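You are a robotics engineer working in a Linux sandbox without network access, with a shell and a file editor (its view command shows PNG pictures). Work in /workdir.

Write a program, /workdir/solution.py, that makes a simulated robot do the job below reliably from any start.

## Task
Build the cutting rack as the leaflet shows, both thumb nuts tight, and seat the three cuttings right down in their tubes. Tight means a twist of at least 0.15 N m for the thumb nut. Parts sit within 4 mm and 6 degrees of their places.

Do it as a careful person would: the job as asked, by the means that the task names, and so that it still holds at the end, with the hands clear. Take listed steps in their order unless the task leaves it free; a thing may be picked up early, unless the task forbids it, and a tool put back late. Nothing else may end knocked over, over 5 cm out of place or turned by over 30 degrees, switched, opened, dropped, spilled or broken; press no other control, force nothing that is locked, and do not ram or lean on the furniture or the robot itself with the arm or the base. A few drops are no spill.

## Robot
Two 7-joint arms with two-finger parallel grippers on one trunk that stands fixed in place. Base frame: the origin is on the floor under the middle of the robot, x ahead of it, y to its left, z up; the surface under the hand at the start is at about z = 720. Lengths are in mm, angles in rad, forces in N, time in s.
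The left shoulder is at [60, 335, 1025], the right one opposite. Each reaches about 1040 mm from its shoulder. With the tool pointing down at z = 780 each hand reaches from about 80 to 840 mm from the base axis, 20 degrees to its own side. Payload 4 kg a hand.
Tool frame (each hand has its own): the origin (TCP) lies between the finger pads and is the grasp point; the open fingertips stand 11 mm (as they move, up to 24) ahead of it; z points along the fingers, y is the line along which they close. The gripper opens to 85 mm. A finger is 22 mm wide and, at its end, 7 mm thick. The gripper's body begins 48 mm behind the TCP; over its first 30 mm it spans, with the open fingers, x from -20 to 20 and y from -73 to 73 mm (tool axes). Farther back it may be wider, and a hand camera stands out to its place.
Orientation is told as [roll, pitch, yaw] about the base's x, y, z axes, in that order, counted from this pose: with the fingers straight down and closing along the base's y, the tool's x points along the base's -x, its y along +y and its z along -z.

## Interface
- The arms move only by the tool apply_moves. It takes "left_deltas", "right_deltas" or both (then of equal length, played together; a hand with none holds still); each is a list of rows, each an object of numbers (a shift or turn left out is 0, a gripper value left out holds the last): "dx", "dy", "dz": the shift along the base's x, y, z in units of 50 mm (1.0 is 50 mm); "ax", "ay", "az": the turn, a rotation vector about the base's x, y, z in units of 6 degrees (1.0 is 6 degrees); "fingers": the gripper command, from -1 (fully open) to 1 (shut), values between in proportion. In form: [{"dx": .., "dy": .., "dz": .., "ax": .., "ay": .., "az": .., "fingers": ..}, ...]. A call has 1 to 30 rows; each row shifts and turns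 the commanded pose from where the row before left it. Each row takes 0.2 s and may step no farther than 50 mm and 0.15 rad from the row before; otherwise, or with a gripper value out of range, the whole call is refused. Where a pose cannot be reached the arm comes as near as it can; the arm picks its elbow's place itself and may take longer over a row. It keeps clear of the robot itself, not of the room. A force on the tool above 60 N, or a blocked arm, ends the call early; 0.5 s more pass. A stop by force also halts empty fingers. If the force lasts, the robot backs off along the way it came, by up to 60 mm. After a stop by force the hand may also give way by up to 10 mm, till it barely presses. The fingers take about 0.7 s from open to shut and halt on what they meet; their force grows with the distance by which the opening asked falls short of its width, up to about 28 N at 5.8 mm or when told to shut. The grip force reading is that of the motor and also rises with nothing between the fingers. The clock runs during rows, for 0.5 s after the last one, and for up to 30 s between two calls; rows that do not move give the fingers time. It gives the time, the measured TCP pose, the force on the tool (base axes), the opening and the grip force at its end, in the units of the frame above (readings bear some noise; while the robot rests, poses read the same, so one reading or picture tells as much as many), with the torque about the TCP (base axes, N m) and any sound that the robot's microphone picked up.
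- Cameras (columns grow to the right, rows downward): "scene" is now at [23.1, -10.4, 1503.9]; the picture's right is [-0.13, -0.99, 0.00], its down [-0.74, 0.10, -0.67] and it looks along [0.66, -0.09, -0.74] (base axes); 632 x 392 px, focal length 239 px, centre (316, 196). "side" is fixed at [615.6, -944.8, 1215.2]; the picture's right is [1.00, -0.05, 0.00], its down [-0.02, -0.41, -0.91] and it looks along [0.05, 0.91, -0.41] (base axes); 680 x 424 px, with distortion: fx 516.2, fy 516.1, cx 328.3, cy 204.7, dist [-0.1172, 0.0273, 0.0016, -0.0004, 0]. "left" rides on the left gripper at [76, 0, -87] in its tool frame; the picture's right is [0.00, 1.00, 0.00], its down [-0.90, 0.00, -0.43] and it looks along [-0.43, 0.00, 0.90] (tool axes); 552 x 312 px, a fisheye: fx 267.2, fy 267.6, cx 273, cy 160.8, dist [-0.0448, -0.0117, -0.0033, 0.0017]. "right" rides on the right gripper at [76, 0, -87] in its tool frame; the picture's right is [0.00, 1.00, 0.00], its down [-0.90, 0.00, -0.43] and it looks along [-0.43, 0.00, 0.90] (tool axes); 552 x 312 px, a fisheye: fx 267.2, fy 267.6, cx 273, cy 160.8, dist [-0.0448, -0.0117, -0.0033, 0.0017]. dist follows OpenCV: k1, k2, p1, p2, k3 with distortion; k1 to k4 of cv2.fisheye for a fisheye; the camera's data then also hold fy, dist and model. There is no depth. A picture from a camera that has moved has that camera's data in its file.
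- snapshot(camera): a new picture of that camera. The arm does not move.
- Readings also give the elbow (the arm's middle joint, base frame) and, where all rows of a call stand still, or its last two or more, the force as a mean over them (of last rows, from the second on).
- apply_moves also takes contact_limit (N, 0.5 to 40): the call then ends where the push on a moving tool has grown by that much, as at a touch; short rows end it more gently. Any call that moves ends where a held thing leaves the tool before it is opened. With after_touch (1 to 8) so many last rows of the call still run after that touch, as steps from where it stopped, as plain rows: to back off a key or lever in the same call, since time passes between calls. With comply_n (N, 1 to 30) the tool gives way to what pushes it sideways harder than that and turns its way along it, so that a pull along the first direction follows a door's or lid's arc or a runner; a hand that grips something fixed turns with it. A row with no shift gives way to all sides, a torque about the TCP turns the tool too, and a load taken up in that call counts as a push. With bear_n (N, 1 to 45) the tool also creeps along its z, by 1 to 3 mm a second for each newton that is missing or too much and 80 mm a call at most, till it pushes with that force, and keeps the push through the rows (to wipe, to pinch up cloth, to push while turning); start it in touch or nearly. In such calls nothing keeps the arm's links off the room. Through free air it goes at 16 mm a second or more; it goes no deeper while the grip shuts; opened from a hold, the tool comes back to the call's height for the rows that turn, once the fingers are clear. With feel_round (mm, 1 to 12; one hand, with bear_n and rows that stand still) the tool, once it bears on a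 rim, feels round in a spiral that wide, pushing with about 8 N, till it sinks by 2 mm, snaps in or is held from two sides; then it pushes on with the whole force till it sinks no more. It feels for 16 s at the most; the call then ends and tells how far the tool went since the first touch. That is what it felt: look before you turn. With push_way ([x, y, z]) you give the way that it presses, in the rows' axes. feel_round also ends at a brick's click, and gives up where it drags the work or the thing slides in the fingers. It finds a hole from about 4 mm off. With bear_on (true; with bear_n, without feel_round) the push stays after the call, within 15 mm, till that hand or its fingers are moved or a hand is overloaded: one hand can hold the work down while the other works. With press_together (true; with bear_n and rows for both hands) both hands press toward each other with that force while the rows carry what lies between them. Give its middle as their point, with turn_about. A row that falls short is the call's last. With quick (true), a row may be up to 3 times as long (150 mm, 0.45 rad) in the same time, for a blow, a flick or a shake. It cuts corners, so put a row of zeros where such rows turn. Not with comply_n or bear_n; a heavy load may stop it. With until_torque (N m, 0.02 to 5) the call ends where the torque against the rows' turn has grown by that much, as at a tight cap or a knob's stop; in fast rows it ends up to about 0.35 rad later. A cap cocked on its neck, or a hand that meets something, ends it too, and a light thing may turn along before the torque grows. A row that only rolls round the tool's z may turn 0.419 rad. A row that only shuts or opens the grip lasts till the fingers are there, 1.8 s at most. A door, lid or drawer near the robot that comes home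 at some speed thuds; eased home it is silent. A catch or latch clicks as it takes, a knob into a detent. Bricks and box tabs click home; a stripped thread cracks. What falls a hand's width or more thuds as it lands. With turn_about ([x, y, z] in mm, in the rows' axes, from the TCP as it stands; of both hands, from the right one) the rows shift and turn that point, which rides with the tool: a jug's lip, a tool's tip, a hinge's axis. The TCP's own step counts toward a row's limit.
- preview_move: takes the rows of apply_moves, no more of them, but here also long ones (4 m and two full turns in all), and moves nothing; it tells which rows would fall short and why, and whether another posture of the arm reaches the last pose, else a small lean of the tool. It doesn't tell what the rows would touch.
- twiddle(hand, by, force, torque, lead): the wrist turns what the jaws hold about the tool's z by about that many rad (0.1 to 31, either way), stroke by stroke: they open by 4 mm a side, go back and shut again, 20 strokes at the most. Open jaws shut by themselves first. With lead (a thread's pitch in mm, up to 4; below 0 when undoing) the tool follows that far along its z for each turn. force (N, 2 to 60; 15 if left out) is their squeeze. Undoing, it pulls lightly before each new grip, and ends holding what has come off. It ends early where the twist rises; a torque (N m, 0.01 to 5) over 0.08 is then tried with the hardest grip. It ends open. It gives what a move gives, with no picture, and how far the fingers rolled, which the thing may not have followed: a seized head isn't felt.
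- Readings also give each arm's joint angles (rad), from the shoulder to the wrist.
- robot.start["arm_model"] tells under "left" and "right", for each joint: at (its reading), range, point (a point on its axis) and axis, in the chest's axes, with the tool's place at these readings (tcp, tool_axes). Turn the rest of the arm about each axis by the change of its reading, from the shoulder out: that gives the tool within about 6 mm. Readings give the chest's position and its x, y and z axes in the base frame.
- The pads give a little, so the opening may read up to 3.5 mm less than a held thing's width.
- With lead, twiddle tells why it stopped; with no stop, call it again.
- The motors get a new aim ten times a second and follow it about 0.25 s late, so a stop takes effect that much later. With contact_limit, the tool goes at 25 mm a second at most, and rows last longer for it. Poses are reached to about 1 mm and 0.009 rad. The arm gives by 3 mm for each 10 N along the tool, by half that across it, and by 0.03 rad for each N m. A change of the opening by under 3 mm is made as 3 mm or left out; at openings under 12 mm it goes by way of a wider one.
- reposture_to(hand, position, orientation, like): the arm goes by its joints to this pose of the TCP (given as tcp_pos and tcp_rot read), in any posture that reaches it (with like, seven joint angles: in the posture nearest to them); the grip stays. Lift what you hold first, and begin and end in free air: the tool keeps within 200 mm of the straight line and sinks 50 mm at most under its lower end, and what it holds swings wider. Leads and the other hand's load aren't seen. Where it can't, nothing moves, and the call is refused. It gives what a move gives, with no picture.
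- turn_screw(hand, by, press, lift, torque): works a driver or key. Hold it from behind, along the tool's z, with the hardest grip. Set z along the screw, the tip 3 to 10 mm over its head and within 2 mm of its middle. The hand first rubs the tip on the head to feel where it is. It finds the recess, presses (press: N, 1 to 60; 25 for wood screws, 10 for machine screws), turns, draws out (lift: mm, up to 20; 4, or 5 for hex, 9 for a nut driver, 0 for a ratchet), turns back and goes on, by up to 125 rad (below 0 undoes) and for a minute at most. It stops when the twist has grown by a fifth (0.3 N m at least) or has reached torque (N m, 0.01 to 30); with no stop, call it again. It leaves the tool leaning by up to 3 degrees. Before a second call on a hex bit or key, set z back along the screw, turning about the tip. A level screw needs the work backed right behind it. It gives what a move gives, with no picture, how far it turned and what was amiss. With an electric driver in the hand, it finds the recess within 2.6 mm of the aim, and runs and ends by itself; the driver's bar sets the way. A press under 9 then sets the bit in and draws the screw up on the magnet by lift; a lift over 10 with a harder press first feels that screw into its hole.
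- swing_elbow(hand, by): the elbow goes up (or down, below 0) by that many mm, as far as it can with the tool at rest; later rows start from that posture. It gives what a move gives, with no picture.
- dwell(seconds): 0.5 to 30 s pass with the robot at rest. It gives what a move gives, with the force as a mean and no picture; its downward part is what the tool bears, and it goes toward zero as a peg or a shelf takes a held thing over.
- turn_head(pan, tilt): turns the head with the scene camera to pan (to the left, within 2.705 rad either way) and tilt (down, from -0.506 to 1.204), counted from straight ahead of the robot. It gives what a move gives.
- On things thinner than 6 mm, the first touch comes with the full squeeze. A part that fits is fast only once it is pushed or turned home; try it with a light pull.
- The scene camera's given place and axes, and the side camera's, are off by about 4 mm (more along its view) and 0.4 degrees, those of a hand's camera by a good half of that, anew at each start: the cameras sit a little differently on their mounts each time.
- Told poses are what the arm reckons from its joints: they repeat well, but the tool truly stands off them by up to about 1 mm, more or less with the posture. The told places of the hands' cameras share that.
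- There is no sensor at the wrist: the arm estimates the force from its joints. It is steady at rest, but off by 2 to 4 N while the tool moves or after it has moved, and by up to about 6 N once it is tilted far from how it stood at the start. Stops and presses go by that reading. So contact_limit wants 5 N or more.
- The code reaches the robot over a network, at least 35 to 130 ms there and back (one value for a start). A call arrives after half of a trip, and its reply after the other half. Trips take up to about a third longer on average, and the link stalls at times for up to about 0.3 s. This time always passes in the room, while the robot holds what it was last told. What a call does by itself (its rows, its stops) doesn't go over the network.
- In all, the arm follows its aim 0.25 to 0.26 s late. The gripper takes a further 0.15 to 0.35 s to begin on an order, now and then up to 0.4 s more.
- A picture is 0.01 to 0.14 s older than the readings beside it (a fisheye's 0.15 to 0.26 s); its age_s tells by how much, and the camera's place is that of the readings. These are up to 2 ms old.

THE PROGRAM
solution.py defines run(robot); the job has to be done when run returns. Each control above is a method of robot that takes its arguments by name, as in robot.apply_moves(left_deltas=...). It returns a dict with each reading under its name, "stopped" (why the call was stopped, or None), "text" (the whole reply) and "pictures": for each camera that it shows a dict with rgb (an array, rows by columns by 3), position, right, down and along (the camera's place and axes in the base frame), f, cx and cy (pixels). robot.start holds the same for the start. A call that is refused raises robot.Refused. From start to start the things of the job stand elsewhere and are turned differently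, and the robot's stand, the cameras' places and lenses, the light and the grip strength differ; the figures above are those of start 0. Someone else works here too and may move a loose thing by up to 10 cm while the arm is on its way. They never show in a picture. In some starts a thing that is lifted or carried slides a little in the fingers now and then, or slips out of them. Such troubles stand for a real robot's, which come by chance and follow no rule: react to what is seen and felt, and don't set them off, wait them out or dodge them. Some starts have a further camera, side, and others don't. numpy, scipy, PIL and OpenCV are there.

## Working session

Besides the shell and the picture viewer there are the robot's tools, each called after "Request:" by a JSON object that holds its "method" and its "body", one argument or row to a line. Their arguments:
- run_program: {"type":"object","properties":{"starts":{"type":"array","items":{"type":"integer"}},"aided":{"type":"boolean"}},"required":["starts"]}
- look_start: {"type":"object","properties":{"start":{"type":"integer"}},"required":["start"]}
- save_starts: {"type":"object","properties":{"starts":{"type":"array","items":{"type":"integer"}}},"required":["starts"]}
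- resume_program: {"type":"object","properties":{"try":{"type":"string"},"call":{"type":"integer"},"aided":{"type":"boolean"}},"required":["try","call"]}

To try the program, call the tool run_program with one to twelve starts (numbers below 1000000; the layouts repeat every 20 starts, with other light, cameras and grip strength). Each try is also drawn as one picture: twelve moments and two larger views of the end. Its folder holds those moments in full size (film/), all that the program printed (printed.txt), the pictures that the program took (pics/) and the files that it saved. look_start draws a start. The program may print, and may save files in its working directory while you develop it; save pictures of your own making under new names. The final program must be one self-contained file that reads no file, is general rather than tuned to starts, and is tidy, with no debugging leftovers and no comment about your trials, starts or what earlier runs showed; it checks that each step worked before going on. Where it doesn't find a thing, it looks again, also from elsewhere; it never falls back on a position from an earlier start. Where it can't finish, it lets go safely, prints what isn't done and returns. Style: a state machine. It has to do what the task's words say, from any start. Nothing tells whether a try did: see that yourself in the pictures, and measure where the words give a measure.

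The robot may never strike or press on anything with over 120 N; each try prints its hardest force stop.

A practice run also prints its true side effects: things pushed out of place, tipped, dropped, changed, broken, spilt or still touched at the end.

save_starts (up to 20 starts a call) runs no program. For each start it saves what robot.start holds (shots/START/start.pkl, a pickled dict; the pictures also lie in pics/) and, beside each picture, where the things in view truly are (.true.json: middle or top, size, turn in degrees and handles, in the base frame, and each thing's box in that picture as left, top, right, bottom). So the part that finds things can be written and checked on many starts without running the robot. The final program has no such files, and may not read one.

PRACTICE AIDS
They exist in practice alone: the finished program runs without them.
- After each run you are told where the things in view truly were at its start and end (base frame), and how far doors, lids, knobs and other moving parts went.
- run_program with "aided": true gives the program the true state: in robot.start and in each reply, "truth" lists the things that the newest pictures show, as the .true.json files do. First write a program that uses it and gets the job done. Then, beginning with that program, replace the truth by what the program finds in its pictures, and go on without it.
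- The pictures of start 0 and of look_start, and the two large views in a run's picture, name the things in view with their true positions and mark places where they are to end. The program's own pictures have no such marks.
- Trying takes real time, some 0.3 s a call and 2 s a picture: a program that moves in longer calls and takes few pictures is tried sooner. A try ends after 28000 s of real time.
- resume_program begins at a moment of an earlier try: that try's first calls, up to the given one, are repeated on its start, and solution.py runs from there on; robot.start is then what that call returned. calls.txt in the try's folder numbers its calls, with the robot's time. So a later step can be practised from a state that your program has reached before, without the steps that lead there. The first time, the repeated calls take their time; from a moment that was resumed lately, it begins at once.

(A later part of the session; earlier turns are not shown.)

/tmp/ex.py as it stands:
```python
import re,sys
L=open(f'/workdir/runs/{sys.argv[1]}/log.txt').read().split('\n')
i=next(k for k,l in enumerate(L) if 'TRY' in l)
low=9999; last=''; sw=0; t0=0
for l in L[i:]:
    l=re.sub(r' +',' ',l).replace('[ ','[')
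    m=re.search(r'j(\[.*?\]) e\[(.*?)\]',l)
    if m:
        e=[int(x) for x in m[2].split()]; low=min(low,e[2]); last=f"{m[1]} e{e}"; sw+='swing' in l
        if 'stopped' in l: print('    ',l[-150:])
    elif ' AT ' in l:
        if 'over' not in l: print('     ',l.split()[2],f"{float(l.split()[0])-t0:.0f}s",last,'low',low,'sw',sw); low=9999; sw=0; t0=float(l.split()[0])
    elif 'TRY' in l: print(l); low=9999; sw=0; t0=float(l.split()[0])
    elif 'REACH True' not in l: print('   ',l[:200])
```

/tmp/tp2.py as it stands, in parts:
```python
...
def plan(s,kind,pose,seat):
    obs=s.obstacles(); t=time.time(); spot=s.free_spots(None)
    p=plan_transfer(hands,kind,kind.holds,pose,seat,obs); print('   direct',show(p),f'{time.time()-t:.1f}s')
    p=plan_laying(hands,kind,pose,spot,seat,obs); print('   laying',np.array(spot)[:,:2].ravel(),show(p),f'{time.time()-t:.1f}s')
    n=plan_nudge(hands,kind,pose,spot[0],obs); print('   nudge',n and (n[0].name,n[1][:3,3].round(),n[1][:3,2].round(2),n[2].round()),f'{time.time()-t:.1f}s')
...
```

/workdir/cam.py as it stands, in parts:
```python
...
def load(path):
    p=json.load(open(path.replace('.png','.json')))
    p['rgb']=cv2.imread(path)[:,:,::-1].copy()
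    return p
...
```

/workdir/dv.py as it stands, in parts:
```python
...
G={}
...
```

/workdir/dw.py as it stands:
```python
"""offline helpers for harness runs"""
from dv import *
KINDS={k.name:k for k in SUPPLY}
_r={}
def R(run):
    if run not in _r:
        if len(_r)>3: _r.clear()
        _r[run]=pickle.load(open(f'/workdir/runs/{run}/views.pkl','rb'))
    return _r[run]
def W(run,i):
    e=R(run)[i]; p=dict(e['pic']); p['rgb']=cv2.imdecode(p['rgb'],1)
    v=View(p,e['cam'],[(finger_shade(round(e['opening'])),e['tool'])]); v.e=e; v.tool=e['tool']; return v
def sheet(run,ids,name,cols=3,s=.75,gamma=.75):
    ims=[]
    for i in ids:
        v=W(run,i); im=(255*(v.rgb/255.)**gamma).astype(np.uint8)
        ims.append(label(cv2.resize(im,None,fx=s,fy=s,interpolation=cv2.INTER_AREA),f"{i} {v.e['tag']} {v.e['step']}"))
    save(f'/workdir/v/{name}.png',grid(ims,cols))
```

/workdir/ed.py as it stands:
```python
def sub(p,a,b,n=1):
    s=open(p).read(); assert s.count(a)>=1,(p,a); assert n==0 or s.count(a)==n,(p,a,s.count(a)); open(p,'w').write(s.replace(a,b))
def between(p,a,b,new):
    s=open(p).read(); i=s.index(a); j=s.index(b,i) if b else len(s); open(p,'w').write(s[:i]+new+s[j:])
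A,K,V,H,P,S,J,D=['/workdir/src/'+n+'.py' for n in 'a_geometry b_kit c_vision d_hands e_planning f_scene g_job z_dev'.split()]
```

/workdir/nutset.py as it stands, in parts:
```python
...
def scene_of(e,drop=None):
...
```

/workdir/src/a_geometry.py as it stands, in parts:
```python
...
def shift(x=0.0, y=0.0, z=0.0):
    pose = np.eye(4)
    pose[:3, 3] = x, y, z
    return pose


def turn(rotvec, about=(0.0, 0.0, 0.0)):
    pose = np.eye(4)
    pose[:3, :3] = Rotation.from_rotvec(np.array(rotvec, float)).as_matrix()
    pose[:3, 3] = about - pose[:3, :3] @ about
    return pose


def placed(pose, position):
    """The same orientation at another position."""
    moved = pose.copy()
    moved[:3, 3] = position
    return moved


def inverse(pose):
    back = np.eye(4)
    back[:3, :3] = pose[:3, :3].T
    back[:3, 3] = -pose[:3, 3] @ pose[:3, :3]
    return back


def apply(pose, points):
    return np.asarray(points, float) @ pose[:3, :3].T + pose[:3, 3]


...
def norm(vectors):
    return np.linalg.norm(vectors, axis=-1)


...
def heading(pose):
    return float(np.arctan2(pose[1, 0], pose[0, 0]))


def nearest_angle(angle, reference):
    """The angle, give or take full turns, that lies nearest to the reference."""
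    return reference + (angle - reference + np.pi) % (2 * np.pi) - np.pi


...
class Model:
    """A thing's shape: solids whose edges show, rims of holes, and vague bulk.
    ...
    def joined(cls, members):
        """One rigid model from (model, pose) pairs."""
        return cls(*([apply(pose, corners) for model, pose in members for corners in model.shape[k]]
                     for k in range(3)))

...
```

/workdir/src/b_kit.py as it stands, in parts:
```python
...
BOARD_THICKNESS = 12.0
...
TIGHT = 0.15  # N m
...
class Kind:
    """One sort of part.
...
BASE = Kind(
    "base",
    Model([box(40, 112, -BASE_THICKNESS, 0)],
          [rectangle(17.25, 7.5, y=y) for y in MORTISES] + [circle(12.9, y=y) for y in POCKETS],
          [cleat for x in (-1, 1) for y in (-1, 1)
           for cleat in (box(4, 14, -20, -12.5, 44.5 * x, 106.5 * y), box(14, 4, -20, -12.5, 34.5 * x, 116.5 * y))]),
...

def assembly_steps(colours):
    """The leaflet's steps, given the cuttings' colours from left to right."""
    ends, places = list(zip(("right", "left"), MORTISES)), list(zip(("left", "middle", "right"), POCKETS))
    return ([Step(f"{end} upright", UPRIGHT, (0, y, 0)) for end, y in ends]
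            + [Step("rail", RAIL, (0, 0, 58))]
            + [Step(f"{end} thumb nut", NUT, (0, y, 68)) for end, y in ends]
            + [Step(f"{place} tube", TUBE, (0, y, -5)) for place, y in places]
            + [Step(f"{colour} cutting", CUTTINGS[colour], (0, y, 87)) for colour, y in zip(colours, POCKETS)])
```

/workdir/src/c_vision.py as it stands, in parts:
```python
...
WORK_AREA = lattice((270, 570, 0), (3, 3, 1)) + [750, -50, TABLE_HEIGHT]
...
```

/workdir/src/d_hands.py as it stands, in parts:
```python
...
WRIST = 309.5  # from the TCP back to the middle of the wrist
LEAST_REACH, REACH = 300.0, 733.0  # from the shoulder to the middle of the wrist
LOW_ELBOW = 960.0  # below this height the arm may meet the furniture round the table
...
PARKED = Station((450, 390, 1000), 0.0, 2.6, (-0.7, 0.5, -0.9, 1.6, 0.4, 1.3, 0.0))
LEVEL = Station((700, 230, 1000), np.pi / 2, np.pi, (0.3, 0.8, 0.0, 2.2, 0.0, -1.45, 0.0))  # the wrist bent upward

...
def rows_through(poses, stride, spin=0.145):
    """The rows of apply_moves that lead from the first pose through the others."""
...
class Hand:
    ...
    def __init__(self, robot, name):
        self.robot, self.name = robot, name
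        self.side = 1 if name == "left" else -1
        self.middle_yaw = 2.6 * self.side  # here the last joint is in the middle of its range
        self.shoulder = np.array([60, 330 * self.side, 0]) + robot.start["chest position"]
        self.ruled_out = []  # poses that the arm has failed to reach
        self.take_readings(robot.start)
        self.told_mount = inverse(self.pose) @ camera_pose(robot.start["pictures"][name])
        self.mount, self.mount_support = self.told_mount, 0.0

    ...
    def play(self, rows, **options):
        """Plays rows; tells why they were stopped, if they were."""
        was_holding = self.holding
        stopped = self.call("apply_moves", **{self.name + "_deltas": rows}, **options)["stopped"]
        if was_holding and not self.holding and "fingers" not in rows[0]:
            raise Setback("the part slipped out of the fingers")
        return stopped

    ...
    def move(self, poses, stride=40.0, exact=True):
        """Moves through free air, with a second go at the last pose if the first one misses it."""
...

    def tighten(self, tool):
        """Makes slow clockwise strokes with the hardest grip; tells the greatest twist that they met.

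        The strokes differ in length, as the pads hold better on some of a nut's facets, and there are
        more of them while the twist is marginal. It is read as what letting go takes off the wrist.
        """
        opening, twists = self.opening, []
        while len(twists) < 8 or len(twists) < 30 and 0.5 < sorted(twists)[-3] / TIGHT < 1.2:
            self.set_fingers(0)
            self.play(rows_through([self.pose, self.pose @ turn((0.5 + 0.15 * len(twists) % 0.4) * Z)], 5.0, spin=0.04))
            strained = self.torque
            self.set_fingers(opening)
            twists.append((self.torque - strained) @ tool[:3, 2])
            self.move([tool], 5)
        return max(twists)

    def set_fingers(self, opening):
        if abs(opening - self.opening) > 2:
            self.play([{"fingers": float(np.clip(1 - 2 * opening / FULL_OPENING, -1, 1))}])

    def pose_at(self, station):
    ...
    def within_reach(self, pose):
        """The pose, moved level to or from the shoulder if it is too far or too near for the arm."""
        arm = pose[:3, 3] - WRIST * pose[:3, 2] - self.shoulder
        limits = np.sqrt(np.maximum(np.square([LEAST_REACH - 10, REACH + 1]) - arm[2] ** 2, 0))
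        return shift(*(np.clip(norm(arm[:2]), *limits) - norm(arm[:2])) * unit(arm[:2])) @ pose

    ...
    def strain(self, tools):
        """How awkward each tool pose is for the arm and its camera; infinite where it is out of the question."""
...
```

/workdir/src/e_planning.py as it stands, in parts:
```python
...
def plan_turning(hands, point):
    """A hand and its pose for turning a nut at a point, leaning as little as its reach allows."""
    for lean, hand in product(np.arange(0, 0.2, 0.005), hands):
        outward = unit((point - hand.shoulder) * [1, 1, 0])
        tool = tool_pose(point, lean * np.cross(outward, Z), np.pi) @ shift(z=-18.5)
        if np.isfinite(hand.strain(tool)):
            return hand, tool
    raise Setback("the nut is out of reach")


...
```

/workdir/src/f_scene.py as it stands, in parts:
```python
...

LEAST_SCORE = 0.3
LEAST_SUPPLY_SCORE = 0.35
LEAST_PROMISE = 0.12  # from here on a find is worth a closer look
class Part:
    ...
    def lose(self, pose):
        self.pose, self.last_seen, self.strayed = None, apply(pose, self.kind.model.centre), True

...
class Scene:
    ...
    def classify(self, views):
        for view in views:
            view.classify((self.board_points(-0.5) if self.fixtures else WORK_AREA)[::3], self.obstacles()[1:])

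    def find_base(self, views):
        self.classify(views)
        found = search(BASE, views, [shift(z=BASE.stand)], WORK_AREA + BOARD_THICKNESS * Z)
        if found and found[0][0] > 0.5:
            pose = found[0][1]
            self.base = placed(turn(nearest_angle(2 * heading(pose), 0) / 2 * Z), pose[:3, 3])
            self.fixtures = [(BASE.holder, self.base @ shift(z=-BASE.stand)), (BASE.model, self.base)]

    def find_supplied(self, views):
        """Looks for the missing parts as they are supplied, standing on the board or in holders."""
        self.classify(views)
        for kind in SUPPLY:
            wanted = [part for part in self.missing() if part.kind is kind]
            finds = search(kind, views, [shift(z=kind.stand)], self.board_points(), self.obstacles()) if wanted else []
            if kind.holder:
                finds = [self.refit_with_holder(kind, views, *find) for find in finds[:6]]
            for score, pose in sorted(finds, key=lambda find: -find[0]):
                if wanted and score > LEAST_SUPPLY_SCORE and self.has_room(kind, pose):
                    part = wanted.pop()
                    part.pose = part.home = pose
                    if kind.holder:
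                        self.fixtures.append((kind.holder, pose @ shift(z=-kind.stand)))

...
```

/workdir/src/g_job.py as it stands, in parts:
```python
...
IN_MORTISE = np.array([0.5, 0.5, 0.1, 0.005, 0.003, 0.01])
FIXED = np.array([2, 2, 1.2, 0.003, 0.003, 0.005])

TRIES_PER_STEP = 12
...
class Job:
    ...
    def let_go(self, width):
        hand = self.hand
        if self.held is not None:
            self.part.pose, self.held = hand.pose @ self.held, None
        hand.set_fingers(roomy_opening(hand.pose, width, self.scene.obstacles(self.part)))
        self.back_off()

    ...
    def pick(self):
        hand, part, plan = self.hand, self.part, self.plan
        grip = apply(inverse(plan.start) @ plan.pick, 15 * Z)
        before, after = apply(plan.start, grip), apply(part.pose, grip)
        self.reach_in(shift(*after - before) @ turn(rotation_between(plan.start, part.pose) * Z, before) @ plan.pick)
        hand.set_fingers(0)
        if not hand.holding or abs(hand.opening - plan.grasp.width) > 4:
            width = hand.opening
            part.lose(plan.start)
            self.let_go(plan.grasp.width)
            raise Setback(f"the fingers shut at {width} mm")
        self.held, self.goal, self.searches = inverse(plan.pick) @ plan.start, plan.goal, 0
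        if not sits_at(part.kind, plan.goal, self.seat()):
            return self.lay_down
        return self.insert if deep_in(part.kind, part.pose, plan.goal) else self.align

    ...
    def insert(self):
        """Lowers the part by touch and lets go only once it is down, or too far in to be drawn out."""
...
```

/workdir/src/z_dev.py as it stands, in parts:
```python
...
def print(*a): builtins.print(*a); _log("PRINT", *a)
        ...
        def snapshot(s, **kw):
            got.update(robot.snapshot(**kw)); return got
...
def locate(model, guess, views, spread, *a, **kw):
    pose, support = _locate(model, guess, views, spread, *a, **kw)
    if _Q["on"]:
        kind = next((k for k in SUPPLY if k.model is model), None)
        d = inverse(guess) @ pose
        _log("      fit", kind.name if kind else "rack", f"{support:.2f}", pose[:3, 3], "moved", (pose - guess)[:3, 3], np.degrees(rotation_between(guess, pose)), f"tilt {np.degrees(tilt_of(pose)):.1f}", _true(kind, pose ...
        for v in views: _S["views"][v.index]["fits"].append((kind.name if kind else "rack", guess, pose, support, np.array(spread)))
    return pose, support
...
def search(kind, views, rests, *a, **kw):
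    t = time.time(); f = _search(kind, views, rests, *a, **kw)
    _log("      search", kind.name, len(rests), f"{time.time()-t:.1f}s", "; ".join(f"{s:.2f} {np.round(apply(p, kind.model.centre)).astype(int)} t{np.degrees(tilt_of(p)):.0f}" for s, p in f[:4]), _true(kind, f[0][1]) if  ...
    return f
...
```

Request:
{"method": "run_program", "body": {
  "starts": [21],
  "aided": true
}}

```text
start 21: the program ran to its end; ended at 933 s after 445 calls; force stops 0; side effects: none; picture: runs/037_start21/film.png
truly, at the start (base frame, mm): rack upright middle [703.0, 235.0, 777.0], turned -90.0 degrees; rack upright middle [703.0, 160.0, 777.0], turned -90.0 degrees; tube rail middle [848.0, -75.0, 749.0], turned -90.0 degrees; rooting tube middle [698.0, -290.0, 778.0], turned -90.0 degrees; rooting tube middle [698.0, -359.0, 778.0], turned -90.0 degrees; rooting tube middle [698.0, -428.0, 778.0], turned -90.0 degrees; ivy cutting middle [612.0, -363.0, 779.0], turned -90.0 degrees; nerve plant cutting middle [613.0, -432.0, 775.0], turned -90.0 degrees; peperomia cutting middle [615.0, -296.0, 780.0], turned -90.0 degrees; thumb nut middle [608.0, 235.0, 739.0], turned -90.0 degrees; thumb nut middle [608.0, 160.0, 739.0], turned -90.0 degrees; cutting rack base middle [718.0, -75.0, 742.0], turned -90.0 degrees; cutting rack board middle [728.0, -75.0, 749.0], turned -90.0 degrees
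truly, at the end (base frame, mm): rack upright middle [703.0, 235.0, 777.0], turned -90.0 degrees; rack upright middle [703.0, 160.0, 777.0], turned -90.0 degrees; tube rail middle [848.0, -75.0, 749.0], turned -90.0 degrees; rooting tube middle [698.0, -290.0, 778.0], turned -90.0 degrees; rooting tube middle [698.0, -359.0, 778.0], turned -90.0 degrees; rooting tube middle [698.0, -428.0, 778.0], turned -90.0 degrees; ivy cutting middle [612.0, -363.0, 779.0], turned -90.0 degrees; nerve plant cutting middle [613.0, -432.0, 775.0], turned -90.0 degrees; peperomia cutting middle [615.0, -296.0, 780.0], turned -90.0 degrees; thumb nut middle [608.0, 235.0, 739.0], turned -90.0 degrees; thumb nut middle [608.0, 160.0, 739.0], turned -90.0 degrees
dict_keys(['stopped', 'text', 'every row is in reach', 'truth', 'pictures'])
solution.py:1379: UserWarning: Gimbal lock detected. Setting third angle to zero since it is not possible to uniquely determine all angles.
  self.go_to(station)
```

```bash
cd /workdir && python3 /tmp/ex.py 037_start21
```

```text
 32.9 TRY right green cutting [86. -50. -5.] strain 1.00 [86. 50. -5.] stretch 371
      standoff 30s [0.6 1.4 0. 2.2 -1.1 -1.7 -0.4] e[409, -106, 1096] low 1096 sw 0
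      place 9s [0.4 1.2 0.1 1.9 0.1 -1.5 -0.1] e[419, -176, 1181] low 1181 sw 0
 84.5 TRY right green cutting [97. 25. -5.] strain 1.15 [86. 50. -5.] stretch 342
      standoff 14s [-0.6 1.5 0. 2.3 0.9 -1.9 0.5] e[406, -566, 1065] low 1065 sw 0
      place 9s [-0.1 1.3 -0.6 1.9 0.3 -1.3 0.5] e[466, -366, 1131] low 1131 sw 0
 121.2 TRY right green cutting [87. 49. -5.] strain 1.52 [86. 50. -5.] stretch 397
      standoff 15s [-0.7 1.4 0.1 2.1 1.2 -1.7 0.2] e[380, -589, 1110] low 1109 sw 0
      place 9s [0.1 1.2 -0.4 1.9 0.3 -1.4 0.3] e[457, -306, 1163] low 1163 sw 0
 158.1 TRY right pink cutting [87. -49. -5.] strain 1.12 [96. 26. -5.] stretch 350
      standoff 14s [0.5 1.5 0.1 2.3 -1. -1.8 -0.6] e[438, -150, 1069] low 1069 sw 0
      place 10s [0.6 1.2 0.2 2. -0.2 -1.5 -0.2] e[388, -117, 1180] low 1180 sw 0
 194.7 TRY right pink cutting [100. 1. -5.] strain 1.21 [96. 26. -5.] stretch 332
      standoff 14s [-0.6 1.5 -0.1 2.3 0.7 -2.1 0.5] e[398, -580, 1043] low 1042 sw 0
      place 10s [-0.1 1.4 -0.8 2. 0.1 -1.6 0.8] e[473, -373, 1091] low 1091 sw 0
 232.8 TRY right pink cutting [96. 27. -5.] strain 1.60 [96. 26. -5.] stretch 375
      standoff 15s [-0.8 1.4 0. 2.2 1.1 -1.7 0.4] e[348, -628, 1096] low 1096 sw 0
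      place 9s [0. 1.3 -0.6 2. 0. -1.6 0.6] e[468, -328, 1127] low 1127 sw 0
 269.2 TRY right yellow cutting [1. -100. -5.] strain 1.63 [96. 26. -5.] stretch 693
      standoff 18s [0.6 1.7 0. 0.4 -2. -2.1 0.9] e[398, -84, 977] low 977 sw 0
      place 12s [0.3 1.2 -0.1 2. -0. -1.6 0.1] e[440, -237, 1181] low 1098 sw 0
 312.6 TRY right yellow cutting [27. -96. -5.] strain 1.50 [96. 26. -5.] stretch 621
      standoff 17s [0.7 1.5 -0.1 1.1 -1.9 -1.9 0.5] e[396, -81, 1066] low 1066 sw 0
      place 11s [0.2 1.2 -0.1 2. -0. -1.6 0.1] e[442, -245, 1179] low 1152 sw 0
 353.6 TRY right yellow cutting [51. -86. -5.] strain 1.30 [96. 26. -5.] stretch 545
      standoff 16s [0.6 1.4 -0.2 1.4 -1.7 -1.8 0.3] e[397, -91, 1102] low 1102 sw 0
      place 10s [0.2 1.2 -0.1 2. -0. -1.6 0.1] e[441, -240, 1179] low 1175 sw 0
 392.4 TRY right yellow cutting [71. -70. -5.] strain 1.02 [96. 26. -5.] stretch 468
      standoff 15s [0.6 1.4 -0.2 1.8 -1.4 -1.8 0. ] e[399, -98, 1116] low 1115 sw 0
      place 9s [0.3 1.2 -0.1 2. -0.1 -1.6 0. ] e[435, -220, 1180] low 1180 sw 0
 428.4 TRY right yellow cutting [87. -49. -5.] strain 0.82 [96. 26. -5.] stretch 397
      standoff 14s [0.6 1.4 -0.1 2.1 -1.2 -1.8 -0.2] e[394, -87, 1105] low 1105 sw 0
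      place 8s [0.4 1.2 0.1 2. -0.1 -1.6 -0.1] e[420, -179, 1181] low 1181 sw 0
 462.1 TRY right yellow cutting [97. -25. -5.] strain 1.18 [96. 26. -5.] stretch 342
      standoff 13s [0.6 1.5 0. 2.3 -0.9 -1.9 -0.5] e[411, -102, 1064] low 1064 sw 0
      place 6s [0.6 1.2 0.3 2. -0.2 -1.5 -0.3] e[389, -112, 1170] low 1170 sw 0
 494.2 TRY right yellow cutting [86. 51. -5.] strain 1.05 [96. 26. -5.] stretch 373
      standoff 14s [-0.6 1.4 0. 2.2 1.1 -1.7 0.4] e[404, -562, 1097] low 1097 sw 0
      place 8s [0. 1.3 -0.5 2. 0.1 -1.6 0.4] e[462, -336, 1149] low 1149 sw 0
 529.5 TRY left green cutting [86. -50. -5.] strain 0.50 [87. -50. -5.] stretch 633
      standoff 20s [0.9 1.5 -0.4 1.3 -0.5 -1.3 0.5] e[311, -4, 1075] low 1075 sw 0
      place 8s [0.4 1.2 -0.2 1.8 0.1 -1.4 0.2] e[431, 199, 1174] low 1149 sw 0
 570.2 TRY left green cutting [96. -26. -5.] strain 0.72 [87. -50. -5.] stretch 688
      standoff 18s [1.1 1.6 -0.4 0.9 -0.8 -1.3 0.8] e[260, -40, 1027] low 1027 sw 0
      place 8s [0.3 1.2 -0.2 1.8 0.1 -1.4 0.2] e[433, 205, 1174] low 1122 sw 0
 610.1 TRY left pink cutting [87. -49. -5.] strain 0.59 [87. -50. -5.] stretch 695
      standoff 20s [1. 1.6 -0.4 0.9 -0.6 -1.1 0.7] e[276, -31, 1034] low 1034 sw 0
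      place 8s [0.4 1.2 -0.2 1.8 0. -1.3 0.2] e[424, 178, 1170] low 1121 sw 0
 653.6 TRY left yellow cutting [1. -100. -5.] strain 0.86 [87. -50. -5.] stretch 663
      standoff 19s [0.1 1.6 -0.8 1. 2. -0.8 -0.6] e[478, 287, 1000] low 1000 sw 0
      place 9s [0.3 1.4 -0.6 1.7 0.1 -1.3 0.6] e[458, 229, 1119] low 1035 sw 0
 696.2 TRY left yellow cutting [27. -96. -5.] strain 0.59 [87. -50. -5.] stretch 601
      standoff 17s [0.3 1.4 -0.4 1.4 1. -1. -0. ] e[463, 222, 1078] low 1077 sw 0
      place 7s [0.4 1.3 -0.4 1.7 -0. -1.3 0.4] e[432, 179, 1151] low 1144 sw 0
 736.0 TRY left yellow cutting [51. -86. -5.] strain 0.41 [87. -50. -5.] stretch 562
      standoff 17s [0.5 1.4 -0.3 1.6 0.5 -1.2 0.2] e[423, 133, 1104] low 1104 sw 0
      place 6s [0.5 1.3 -0.3 1.7 -0. -1.3 0.3] e[421, 158, 1158] low 1158 sw 0
 774.9 TRY left yellow cutting [71. -70. -5.] strain 0.37 [87. -50. -5.] stretch 555
      standoff 17s [0.7 1.4 -0.3 1.6 -0. -1.4 0.3] e[376, 65, 1108] low 1108 sw 0
      place 8s [0.5 1.2 -0.2 1.7 -0.1 -1.3 0.2] e[413, 148, 1164] low 1161 sw 0
 814.2 TRY left yellow cutting [87. -49. -5.] strain 0.47 [87. -50. -5.] stretch 580
      standoff 18s [0.9 1.4 -0.4 1.5 -0.4 -1.4 0.4] e[333, 18, 1093] low 1093 sw 0
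      place 6s [0.5 1.2 -0.2 1.7 -0.1 -1.3 0.2] e[412, 147, 1165] low 1152 sw 0
 852.6 TRY left yellow cutting [97. -25. -5.] strain 0.69 [87. -50. -5.] stretch 633
      standoff 19s [1. 1.5 -0.4 1.2 -0.7 -1.5 0.6] e[289, -21, 1062] low 1062 sw 0
      place 6s [0.5 1.2 -0.3 1.7 -0.1 -1.3 0.3] e[417, 154, 1162] low 1147 sw 0
 892.8 TRY left yellow cutting [100. 1. -5.] strain 1.10 [87. -50. -5.] stretch 703
      standoff 19s [1.2 1.6 -0.5 0.7 -1. -1.5 0.9] e[235, -52, 1002] low 1002 sw 0
      place 6s [0.5 1.2 -0.3 1.7 -0.1 -1.3 0.3] e[418, 155, 1159] low 1125 sw 0
     933.4 real 946 cpu 17
    
```

```bash
cd /workdir && sed -i 's/LEVEL = Station((700, 230, 1000), np.pi \/ 2, np.pi/LEVEL = Station((700, 230, 1000), 1.5, np.pi/' src/d_hands.py && grep -n -B3 -A2 "546" runs/035_start20/calls.txt | head -12; ls runs/035_start20 runs/035_start20/film; cat > solution.py <<'EOF'
import numpy as np
def run(robot):
    def show(r):
        t = robot.snapshot(camera="scene")["truth"]
        b = [(q["name"][-5:], q["centre"], q["yaw"]) for q in t if "board" in q["name"] or "nut" in q["name"] or "rail" in q["name"]]
        print(round(r["time"], 1), r["left_tcp_pos"], r["left_gripper_width"], r["left_contact_force"], r.get("stopped"), b)
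    show(robot.start)
    for k in range(7):
        r = robot.twiddle(hand="left", by=1.2, force=15, torque=0.24, lead=1.0); show(r)
        if r["stopped"]: print(r["text"][:400]); break
EOF
```

```text
170-170 504.0 s snapshot
171-171 505.1 s apply_moves
172-172 508.2 s apply_moves
173:173 546.3 s twiddle
174-174 550.1 s apply_moves
175-175 553.5 s apply_moves
runs/035_start20:
calls.txt
film
film.png
log.txt
pics
printed.txt
solution.py
views.pkl

runs/035_start20/film:
00_0s.png
01_29s.png
02_68s.png
03_96s.png
04_126s.png
05_161s.png
06_303s.png
07_430s.png
08_546s.png
09_688s.png
10_848s.png
11_1037s.png
```

Request:
{"method": "resume_program", "body": {
  "try": "035_start20",
  "call": 172,
  "aided": true
}}

```text
start 20: the program ran to its end; ended at 601 s after 15 calls; force stops 0; side effects: none; picture: runs/038_start20/film.png
truly, at the start (base frame, mm): rack upright middle [703.0, 235.0, 777.0], turned -90.0 degrees; rack upright middle [703.0, 160.0, 777.0], turned -90.0 degrees; tube rail middle [848.0, -75.0, 749.0], turned -90.0 degrees; rooting tube middle [698.0, -290.0, 778.0], turned -90.0 degrees; rooting tube middle [698.0, -359.0, 778.0], turned -90.0 degrees; rooting tube middle [698.0, -428.0, 778.0], turned -90.0 degrees; ivy cutting middle [612.0, -363.0, 779.0], turned -90.0 degrees; nerve plant cutting middle [613.0, -432.0, 775.0], turned -90.0 degrees; peperomia cutting middle [615.0, -296.0, 780.0], turned -90.0 degrees; thumb nut middle [608.0, 235.0, 739.0], turned -90.0 degrees; thumb nut middle [608.0, 160.0, 739.0], turned -90.0 degrees; plant guide card middle [524.0, -881.0, 829.0], turned -158.0 degrees; clip jar lid middle [474.0, -965.0, 879.0], turned to 220.0 degrees (shut 0.0, open 220.0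); plastic beaker middle [379.0, -944.0, 801.0], turned 180.0 degrees; plant guide card middle [107.0, -883.0, 829.0], turned -174.0 degrees; marble pebble middle [319.0, -953.0, 768.0], turned 7.0 degrees
truly, at the end (base frame, mm): rack upright middle [717.0, 10.0, 785.0], turned -89.0 degrees; rack upright middle [719.0, -170.0, 791.0], turned -90.0 degrees; tube rail middle [718.0, -79.0, 819.0], turned -89.0 degrees; rooting tube middle [698.0, -290.0, 778.0], turned -90.0 degrees; rooting tube middle [698.0, -359.0, 778.0], turned -90.0 degrees; rooting tube middle [698.0, -428.0, 778.0], turned -90.0 degrees; ivy cutting middle [612.0, -362.0, 779.0], turned -90.0 degrees; nerve plant cutting middle [613.0, -432.0, 775.0], turned -90.0 degrees; peperomia cutting middle [615.0, -295.0, 780.0], turned -90.0 degrees; thumb nut middle [717.0, 11.0, 833.0], turned 128.0 degrees; thumb nut middle [719.0, -168.0, 835.0], turned -135.0 degrees; cutting rack base middle [719.0, -82.0, 746.0], turned -89.0 degrees; cutting rack board middle [728.0, -75.0, 749.0], turned -90.0 degrees; dish garden board middle [898.0, -75.0, 478.0], turned -90.0 degrees; cutting rack leaflet middle [1149.0, -45.0, 853.0], turned -89.0 degrees
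truly, parts that move: clip jar lid turns from 0 (shut) to 220 (open) degrees: 220 at the start, 220 to 220 on the way, 220 at the end
508.2 [717.2, 14.8, 848.0] 40.0 [-2.0, -1.2, -1.0] None [(' rail', [719.0, -74.0, 815.0], -90.0), ('b nut', [719.0, 16.0, 833.0], -104.0), ('b nut', [719.0, -164.0, 827.0], -135.0), ('board', [728.0, -75.0, 749.0], -90.0), ('board', [898.0, -75.0, 478.0], -90.0)]
516.1 [717.6, 14.5, 848.5] 34.9 [-1.1, 1.5, 0.2] None [(' rail', [719.0, -74.0, 815.0], -90.0), ('b nut', [719.0, 16.0, 833.0], -173.0), ('b nut', [719.0, -164.0, 827.0], -135.0), ('board', [728.0, -75.0, 749.0], -90.0), ('board', [898.0, -75.0, 478.0], -90.0)]
523.7 [716.8, 15.1, 849.0] 34.9 [-1.5, -0.5, -1.3] None [(' rail', [719.0, -74.0, 815.0], -90.0), ('b nut', [719.0, 16.0, 833.0], 118.0), ('b nut', [719.0, -164.0, 827.0], -135.0), ('board', [728.0, -75.0, 749.0], -90.0), ('board', [898.0, -75.0, 478.0], -90.0)]
538.2 [716.0, 15.2, 849.0] 34.9 [-1.2, 0.6, -0.3] None [(' rail', [719.0, -74.0, 815.0], -90.0), ('b nut', [719.0, 16.0, 833.0], 51.0), ('b nut', [719.0, -164.0, 827.0], -135.0), ('board', [728.0, -75.0, 749.0], -90.0), ('board', [898.0, -75.0, 478.0], -90.0)]
552.4 [715.8, 15.1, 849.3] 34.9 [-0.5, -1.0, -1.8] None [(' rail', [718.0, -74.0, 815.0], -90.0), ('b nut', [719.0, 16.0, 833.0], -18.0), ('b nut', [719.0, -164.0, 827.0], -135.0), ('board', [728.0, -75.0, 749.0], -90.0), ('board', [898.0, -75.0, 478.0], -90.0)]
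565.8 [715.7, 14.7, 849.5] 34.9 [-0.9, -1.4, 0.3] None [(' rail', [718.0, -74.0, 815.0], -90.0), ('b nut', [719.0, 16.0, 832.0], -86.0), ('b nut', [719.0, -164.0, 827.0], -135.0), ('board', [728.0, -75.0, 749.0], -90.0), ('board', [898.0, -75.0, 478.0], -90.0)]
579.7 [716.1, 15.8, 851.2] 34.6 [-2.2, -1.2, -0.6] None [(' rail', [718.0, -74.0, 815.0], -90.0), ('b nut', [719.0, 16.0, 832.0], -155.0), ('b nut', [719.0, -164.0, 827.0], -135.0), ('board', [728.0, -75.0, 749.0], -90.0), ('board', [898.0, -75.0, 478.0], -90.0)]
601.4 [710.9, 3.7, 851.3] 35.8 [-0.1, -0.7, -1.0] None [(' rail', [718.0, -79.0, 819.0], -89.0), ('b nut', [717.0, 11.0, 833.0], 128.0), ('b nut', [719.0, -168.0, 835.0], -135.0), ('board', [728.0, -75.0, 749.0], -90.0), ('board', [898.0, -75.0, 478.0], -90.0)]
```

```bash
cd /workdir && cat > solution.py <<'EOF'
import numpy as np
def run(robot):
    def show(r):
        t = robot.snapshot(camera="scene")["truth"]
        b = [(q["centre"], q["yaw"]) for q in t if "nut" in q["name"]]
        print(round(r["time"], 1), r["left_tcp_pos"], np.round(r["left_joint angles"], 2).tolist(), r["left_gripper_width"], r.get("stopped"), *b)
    show(robot.start)
    for k in range(7):
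        r = robot.twiddle(hand="left", by=1.2, force=15, torque=0.24, lead=1.0); show(r)
    print(r["text"][:900])
EOF
python3 - <<'EOF'
import pickle,numpy as np
from scipy.spatial.transform import Rotation as R
s=pickle.load(open('/workdir/shots/0/start.pkl','rb')); m=s['arm_model']['left']
def fk(q):
    P=np.array(m['point']+[m['tcp']]); A=np.array(m['axis']+[np.array(m['tool_axes'])[2]])
    for i in range(7):
        r=R.from_rotvec(A[i]*(q[i]-m['at'][i])); P[i+1:]=r.apply(P[i+1:]-P[i])+P[i]; A[i+1:]=r.apply(A[i+1:])
    return P[-1],A[-1]
for q4 in (0.035,.1,.2,.3,.4,.5,.6):
    o=[]
    for q3,q5 in ((0,0),(-.5,.5)):
        t,z=fk([.4,1.3,q3,q4,q5,1.7,0]); o.append(np.linalg.norm(t-309.5*z-[60,330,0]))
    print(q4,np.round(o,1))
EOF
```

```text
0.035 [735.  734.9]
0.1 [734.2 734. ]
0.2 [731.5 731. ]
0.3 [727.  726.3]
0.4 [720.7 719.8]
0.5 [712.7 711.5]
0.6 [703.  701.5]
```

Request:
{"method": "resume_program", "body": {
  "try": "035_start20",
  "call": 172,
  "aided": true
}}

```text
start 20: the program ran to its end; ended at 600 s after 15 calls; force stops 0; side effects: none; picture: runs/039_start20/film.png
truly, at the start (base frame, mm): rack upright middle [703.0, 235.0, 777.0], turned -90.0 degrees; rack upright middle [703.0, 160.0, 777.0], turned -90.0 degrees; tube rail middle [848.0, -75.0, 749.0], turned -90.0 degrees; rooting tube middle [698.0, -290.0, 778.0], turned -90.0 degrees; rooting tube middle [698.0, -359.0, 778.0], turned -90.0 degrees; rooting tube middle [698.0, -428.0, 778.0], turned -90.0 degrees; ivy cutting middle [612.0, -363.0, 779.0], turned -90.0 degrees; nerve plant cutting middle [613.0, -432.0, 775.0], turned -90.0 degrees; peperomia cutting middle [615.0, -296.0, 780.0], turned -90.0 degrees; thumb nut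 middle [608.0, 235.0, 739.0], turned -90.0 degrees; thumb nut middle [608.0, 160.0, 739.0], turned -90.0 degrees; plant guide card middle [524.0, -881.0, 829.0], turned -158.0 degrees; clip jar lid middle [474.0, -965.0, 879.0], turned to 220.0 degrees (shut 0.0, open 220.0); plastic beaker middle [379.0, -944.0, 801.0], turned 180.0 degrees; plant guide card middle [107.0, -883.0, 829.0], turned -174.0 degrees; marble pebble middle [319.0, -953.0, 768.0], turned 7.0 degrees
truly, at the end (base frame, mm): rack upright middle [719.0, 16.0, 784.0], turned -91.0 degrees; rack upright middle [719.0, -164.0, 783.0], turned -91.0 degrees; tube rail middle [718.0, -74.0, 815.0], turned -90.0 degrees; rooting tube middle [698.0, -290.0, 778.0], turned -90.0 degrees; rooting tube middle [698.0, -359.0, 778.0], turned -90.0 degrees; rooting tube middle [698.0, -428.0, 778.0], turned -90.0 degrees; ivy cutting middle [612.0, -362.0, 779.0], turned -90.0 degrees; nerve plant cutting middle [613.0, -432.0, 775.0], turned -90.0 degrees; peperomia cutting middle [615.0, -295.0, 780.0], turned -90.0 degrees; thumb nut middle [719.0, 16.0, 832.0], turned 136.0 degrees; thumb nut middle [719.0, -164.0, 827.0], turned -135.0 degrees; cutting rack base middle [719.0, -74.0, 742.0], turned -90.0 degrees; cutting rack board middle [728.0, -75.0, 749.0], turned -90.0 degrees; dish garden board middle [898.0, -75.0, 478.0], turned -90.0 degrees; cutting rack leaflet middle [1149.0, -45.0, 853.0], turned -89.0 degrees
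truly, parts that move: clip jar lid turns from 0 (shut) to 220 (open) degrees: 220 at the start, 220 to 220 on the way, 220 at the end
508.2 [717.2, 14.8, 848.0] [0.42, 1.34, -0.5, 0.14, 0.48, 1.65, -0.48] 40.0 None ([719.0, 16.0, 833.0], -104.0) ([719.0, -164.0, 827.0], -135.0)
515.9 [717.6, 14.6, 849.0] [0.43, 1.37, -0.5, 0.06, 0.49, 1.69, 0.74] 34.9 None ([719.0, 16.0, 833.0], -173.0) ([719.0, -164.0, 827.0], -135.0)
523.5 [716.2, 15.6, 849.1] [0.43, 1.36, -0.5, 0.09, 0.49, 1.68, 1.93] 34.9 None ([719.0, 16.0, 833.0], 118.0) ([719.0, -164.0, 827.0], -135.0)
537.7 [717.6, 15.7, 849.2] [0.43, 1.37, -0.46, 0.06, 0.44, 1.7, 2.09] 34.9 None ([719.0, 16.0, 833.0], 49.0) ([719.0, -164.0, 827.0], -135.0)
551.5 [717.3, 14.7, 849.1] [0.44, 1.39, -0.41, 0.02, 0.4, 1.72, 2.23] 34.9 None ([719.0, 16.0, 833.0], -19.0) ([719.0, -164.0, 827.0], -135.0)
565.2 [717.2, 16.0, 849.2] [0.43, 1.37, -0.38, 0.06, 0.37, 1.7, 2.58] 35.2 None ([719.0, 16.0, 832.0], -88.0) ([719.0, -164.0, 827.0], -135.0)
579.0 [716.7, 15.9, 850.1] [0.43, 1.37, -0.35, 0.05, 0.33, 1.7, 2.76] 35.5 None ([719.0, 16.0, 832.0], -156.0) ([719.0, -164.0, 827.0], -135.0)
599.9 [717.3, 16.3, 850.2] [0.43, 1.38, -0.28, 0.03, 0.26, 1.72, 1.87] 35.5 None ([719.0, 16.0, 832.0], 136.0) ([719.0, -164.0, 827.0], -135.0)
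time: 599.9
left_tcp_pos: [717.3, 16.3, 850.2]
left_tcp_rot: [-0.025, 0.014, 0.824]
left_contact_force: [1.2, -1.2, -2.2]
left_mean force: [1.23, -1.3, -2.07]
left_torque: [0.1, 0.24, -0.04]
left_gripper_width: 35.5
left_grip_force: 0.0
left_joint angles: [0.431, 1.379, -0.281, 0.03, 0.258, 1.716, 1.874]
left_elbow: [437.0, 161.9, 1106.9]
right_tcp_pos: [450.0, -390.1, 999.8]
right_tcp_rot: [-0.002, 0.002, -2.599]
right_contact_force: [0.7, -2.4, 0.5]
right_mean force: [0.79, -2.47, 0.35]
right_torque: [0.32, 0.1, -0.11]
right_gripper_width: 44.8
right_grip_force: 0.1
right_joint angles: [-0.853, 0.408, -0.976, 1.698, 0.354, 1.225, 0.337]
right_elbow: [160.0, -458.1, 1413.0]
chest position: [-0.1, -0.1, 1024.7]
chest axes: [[1.0, 0.0, 0.0], [0.0, 1.0, 0.0], [0.0, 0.0, 1.0]]
head pan, tilt: [-0.316, 0.689]
fingers rolled: 1.204
strokes: 2
```

```bash
cd /workdir && cat > /tmp/e5.py <<'EOF'
import sys; sys.path.insert(0,'/workdir')
from ed import *
sub(H,"300.0, 733.0","300.0, 728.0")
sub(H,"[LEAST_REACH - 10, REACH + 1]","[LEAST_REACH - 10, REACH + 2]")
between(H,"    def tighten","    def set_fingers",'''    def tighten(self, tool):
        """Makes slow clockwise strokes with the hardest grip; tells the greatest twist that they met.

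        The twist is what letting go takes off the wrist. The strokes differ in length, as the pads hold better
        on some of a nut's facets, and end once two of them were clearly tight or all of them loose.
        """
        opening, twists = self.opening, [0.0]
        for stroke in range(30):
            self.set_fingers(0)
            end = self.pose @ turn((0.5 + 0.15 * stroke % 0.4) * Z)
            self.play(rows_through([self.pose, end], 5.0, spin=0.04), until_torque=2.2 * TIGHT)
            strained = self.torque
            self.set_fingers(opening)
            twists = sorted(twists + [(self.torque - strained) @ tool[:3, 2]])
            self.move([tool], 5)
            if twists[-2] > 1.4 * TIGHT or stroke > 6 and twists[-2] < 0.6 * TIGHT:
                break
        return twists[-1]

''')
sub(P,'''    """A hand and its pose for turning a nut at a point, leaning as little as its reach allows."""
    for lean, hand in product(np.arange(0, 0.2, 0.005), hands):
''','''    """A hand and its pose for turning a nut at a point, leaning just enough to keep the elbow bent."""
    for lean, hand in product(np.arange(0, 0.3, 0.005), hands):
''')
sub(P,"if np.isfinite(hand.strain(tool)):\n            return hand, tool","if np.isfinite(hand.strain(shift(*8 * outward) @ tool)):\n            return hand, tool")
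sub(J,'''            width = hand.opening
            part.lose(plan.start)
            self.let_go(plan.grasp.width)
''','''            width = hand.opening
            hand.ruled_out.append(plan.pick)
            self.let_go(plan.grasp.width)
            if part.strayed:
                part.lose(plan.start)
''')
sub(H,"# poses that the arm has failed to reach","# poses that the arm has failed to reach, or to grip in")
# rack re-finding
between(S,"    def find_base","    def find_supplied",'''    def find_rack(self, views, rack):
        """The pose of the base under the rack as far as it is built, level on the board; or None."""
        self.classify(views)
        found = search(rack, views, [shift(z=BASE.stand)], WORK_AREA + BOARD_THICKNESS * Z)
        if found and found[0][0] > 0.45:
            return placed(turn(nearest_angle(2 * heading(found[0][1]), 0) / 2 * Z), found[0][1][:3, 3])
        return None

    def find_base(self, views):
        self.base = self.find_rack(views, BASE)
        if self.base is not None:
            self.fixtures = [(BASE.holder, self.base @ shift(z=-BASE.stand)), (BASE.model, self.base)]

    def follow_rack(self, views, rack):
        """If the rack fits clearly better elsewhere, the board has been moved with all that is on it."""
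        found = self.find_rack(views, rack)
        if found is None:
            return
        here, there = (locate(rack.model, pose, views, FIXED)[1] for pose in (self.base, found))
        if there > here + 0.12:
            change = found @ inverse(self.base)
            self.base, self.fixtures = found, [(model, change @ pose) for model, pose in self.fixtures]
            for part in self.parts:
                part.pose, part.home = (pose if pose is None else change @ pose for pose in (part.pose, part.home))
                part.last_seen = apply(change, part.last_seen)

''')
sub(J,"FIXED = np.array([2, 2, 1.2, 0.003, 0.003, 0.005])\n","")
sub(S,"LEAST_SCORE = 0.3\n","FIXED = np.array([2, 2, 1.2, 0.003, 0.003, 0.005])  # how far the rack may be off its known pose\nLEAST_SCORE = 0.3\n")
sub(K,'''def assembly_steps(colours):''','''def rack_after(steps):
    """The base with the parts of these steps, as one thing to look for."""
    members = [(BASE.model, np.eye(4))] + [(step.kind.model, shift(*step.seat)) for step in steps]
    colours = {colour for step in steps for colour in step.kind.colours}
    return Kind("rack", Model.joined(members), colours | {*BASE.colours}, turns=2, stand=BASE.stand)


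def assembly_steps(colours):''')
EOF
python3 /tmp/e5.py && cat > /tmp/rk.py <<'EOF'
import sys,time; sys.path.insert(0,'/workdir')
from nutset import *
import dv
steps=assembly_steps(['green','pink','yellow']); names=[s.name for s in steps]
_s=dv.G['search']; last={}
def spy(kind,*a,**k):
    f=_s(kind,*a,**k); last['f']=f; return f
dv.G['search']=spy
for run in sys.argv[1:]:
    r=R(run); i=0; done=0
    while i<len(r) and done<3:
        if r[i]['tag']=='seek':
            j=i
            while j<len(r) and r[j]['tag']=='seek' and j<i+4: j+=1
            vs=[W(run,k) for k in range(i,j)]; s=scene_of(r[i]); n=names.index(r[i]['step'])
            t=time.time(); rack=rack_after(steps[:n]); old=s.base
            f=s.find_rack(vs,rack); sc=[round(float(x[0]),2) for x in last['f'][:2]]
            here=locate(rack.model,old,vs,FIXED)[1]; there=locate(rack.model,f,vs,FIXED)[1] if f is not None else 0
            print(run,i,len(vs),r[i]['step'],sc,None if f is None else (f-old)[:3,3],f"here {here:.2f} there {there:.2f} {time.time()-t:.0f}s",flush=True)
            i=j; done+=1
        else: i+=1
EOF
python3 /tmp/rk.py 035_start20 035_start22 035_start25 027_start0 027_start1 027_start4 028_start0 029_start1 2>&1 | tail -30
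```

```text
035_start20 29 3 left thumb nut [0.62, 0.28] [14.16 33.59  0.57] here 0.20 there 0.65 7s
035_start20 35 4 left thumb nut [0.57, 0.27] [13.96 33.35  0.37] here 0.20 there 0.62 9s
035_start20 43 4 left thumb nut [0.3, 0.28] None here 0.16 there 0.00 9s
035_start22 53 3 yellow cutting [0.7, 0.32] [ 0.21 -0.58  0.2 ] here 0.75 there 0.75 9s
035_start22 60 4 yellow cutting [0.63, 0.36] [-0.21 -1.33  0.66] here 0.66 there 0.66 12s
035_start22 68 4 yellow cutting [0.72, 0.28] [ 0.32 -0.62  0.63] here 0.78 there 0.78 11s
035_start25 24 3 left thumb nut [0.75] [ 0.05 -0.51 -0.31] here 0.78 there 0.78 6s
028_start0 17 3 rail [0.72, 0.24] [ 0.99 -0.16 -0.02] here 0.78 there 0.78 5s
028_start0 32 3 left thumb nut [0.72, 0.29] [ 0.44 -0.35  0.3 ] here 0.75 there 0.75 7s
028_start0 38 4 left thumb nut [0.62, 0.37] [-0.23 -0.55  0.35] here 0.68 there 0.68 9s
```

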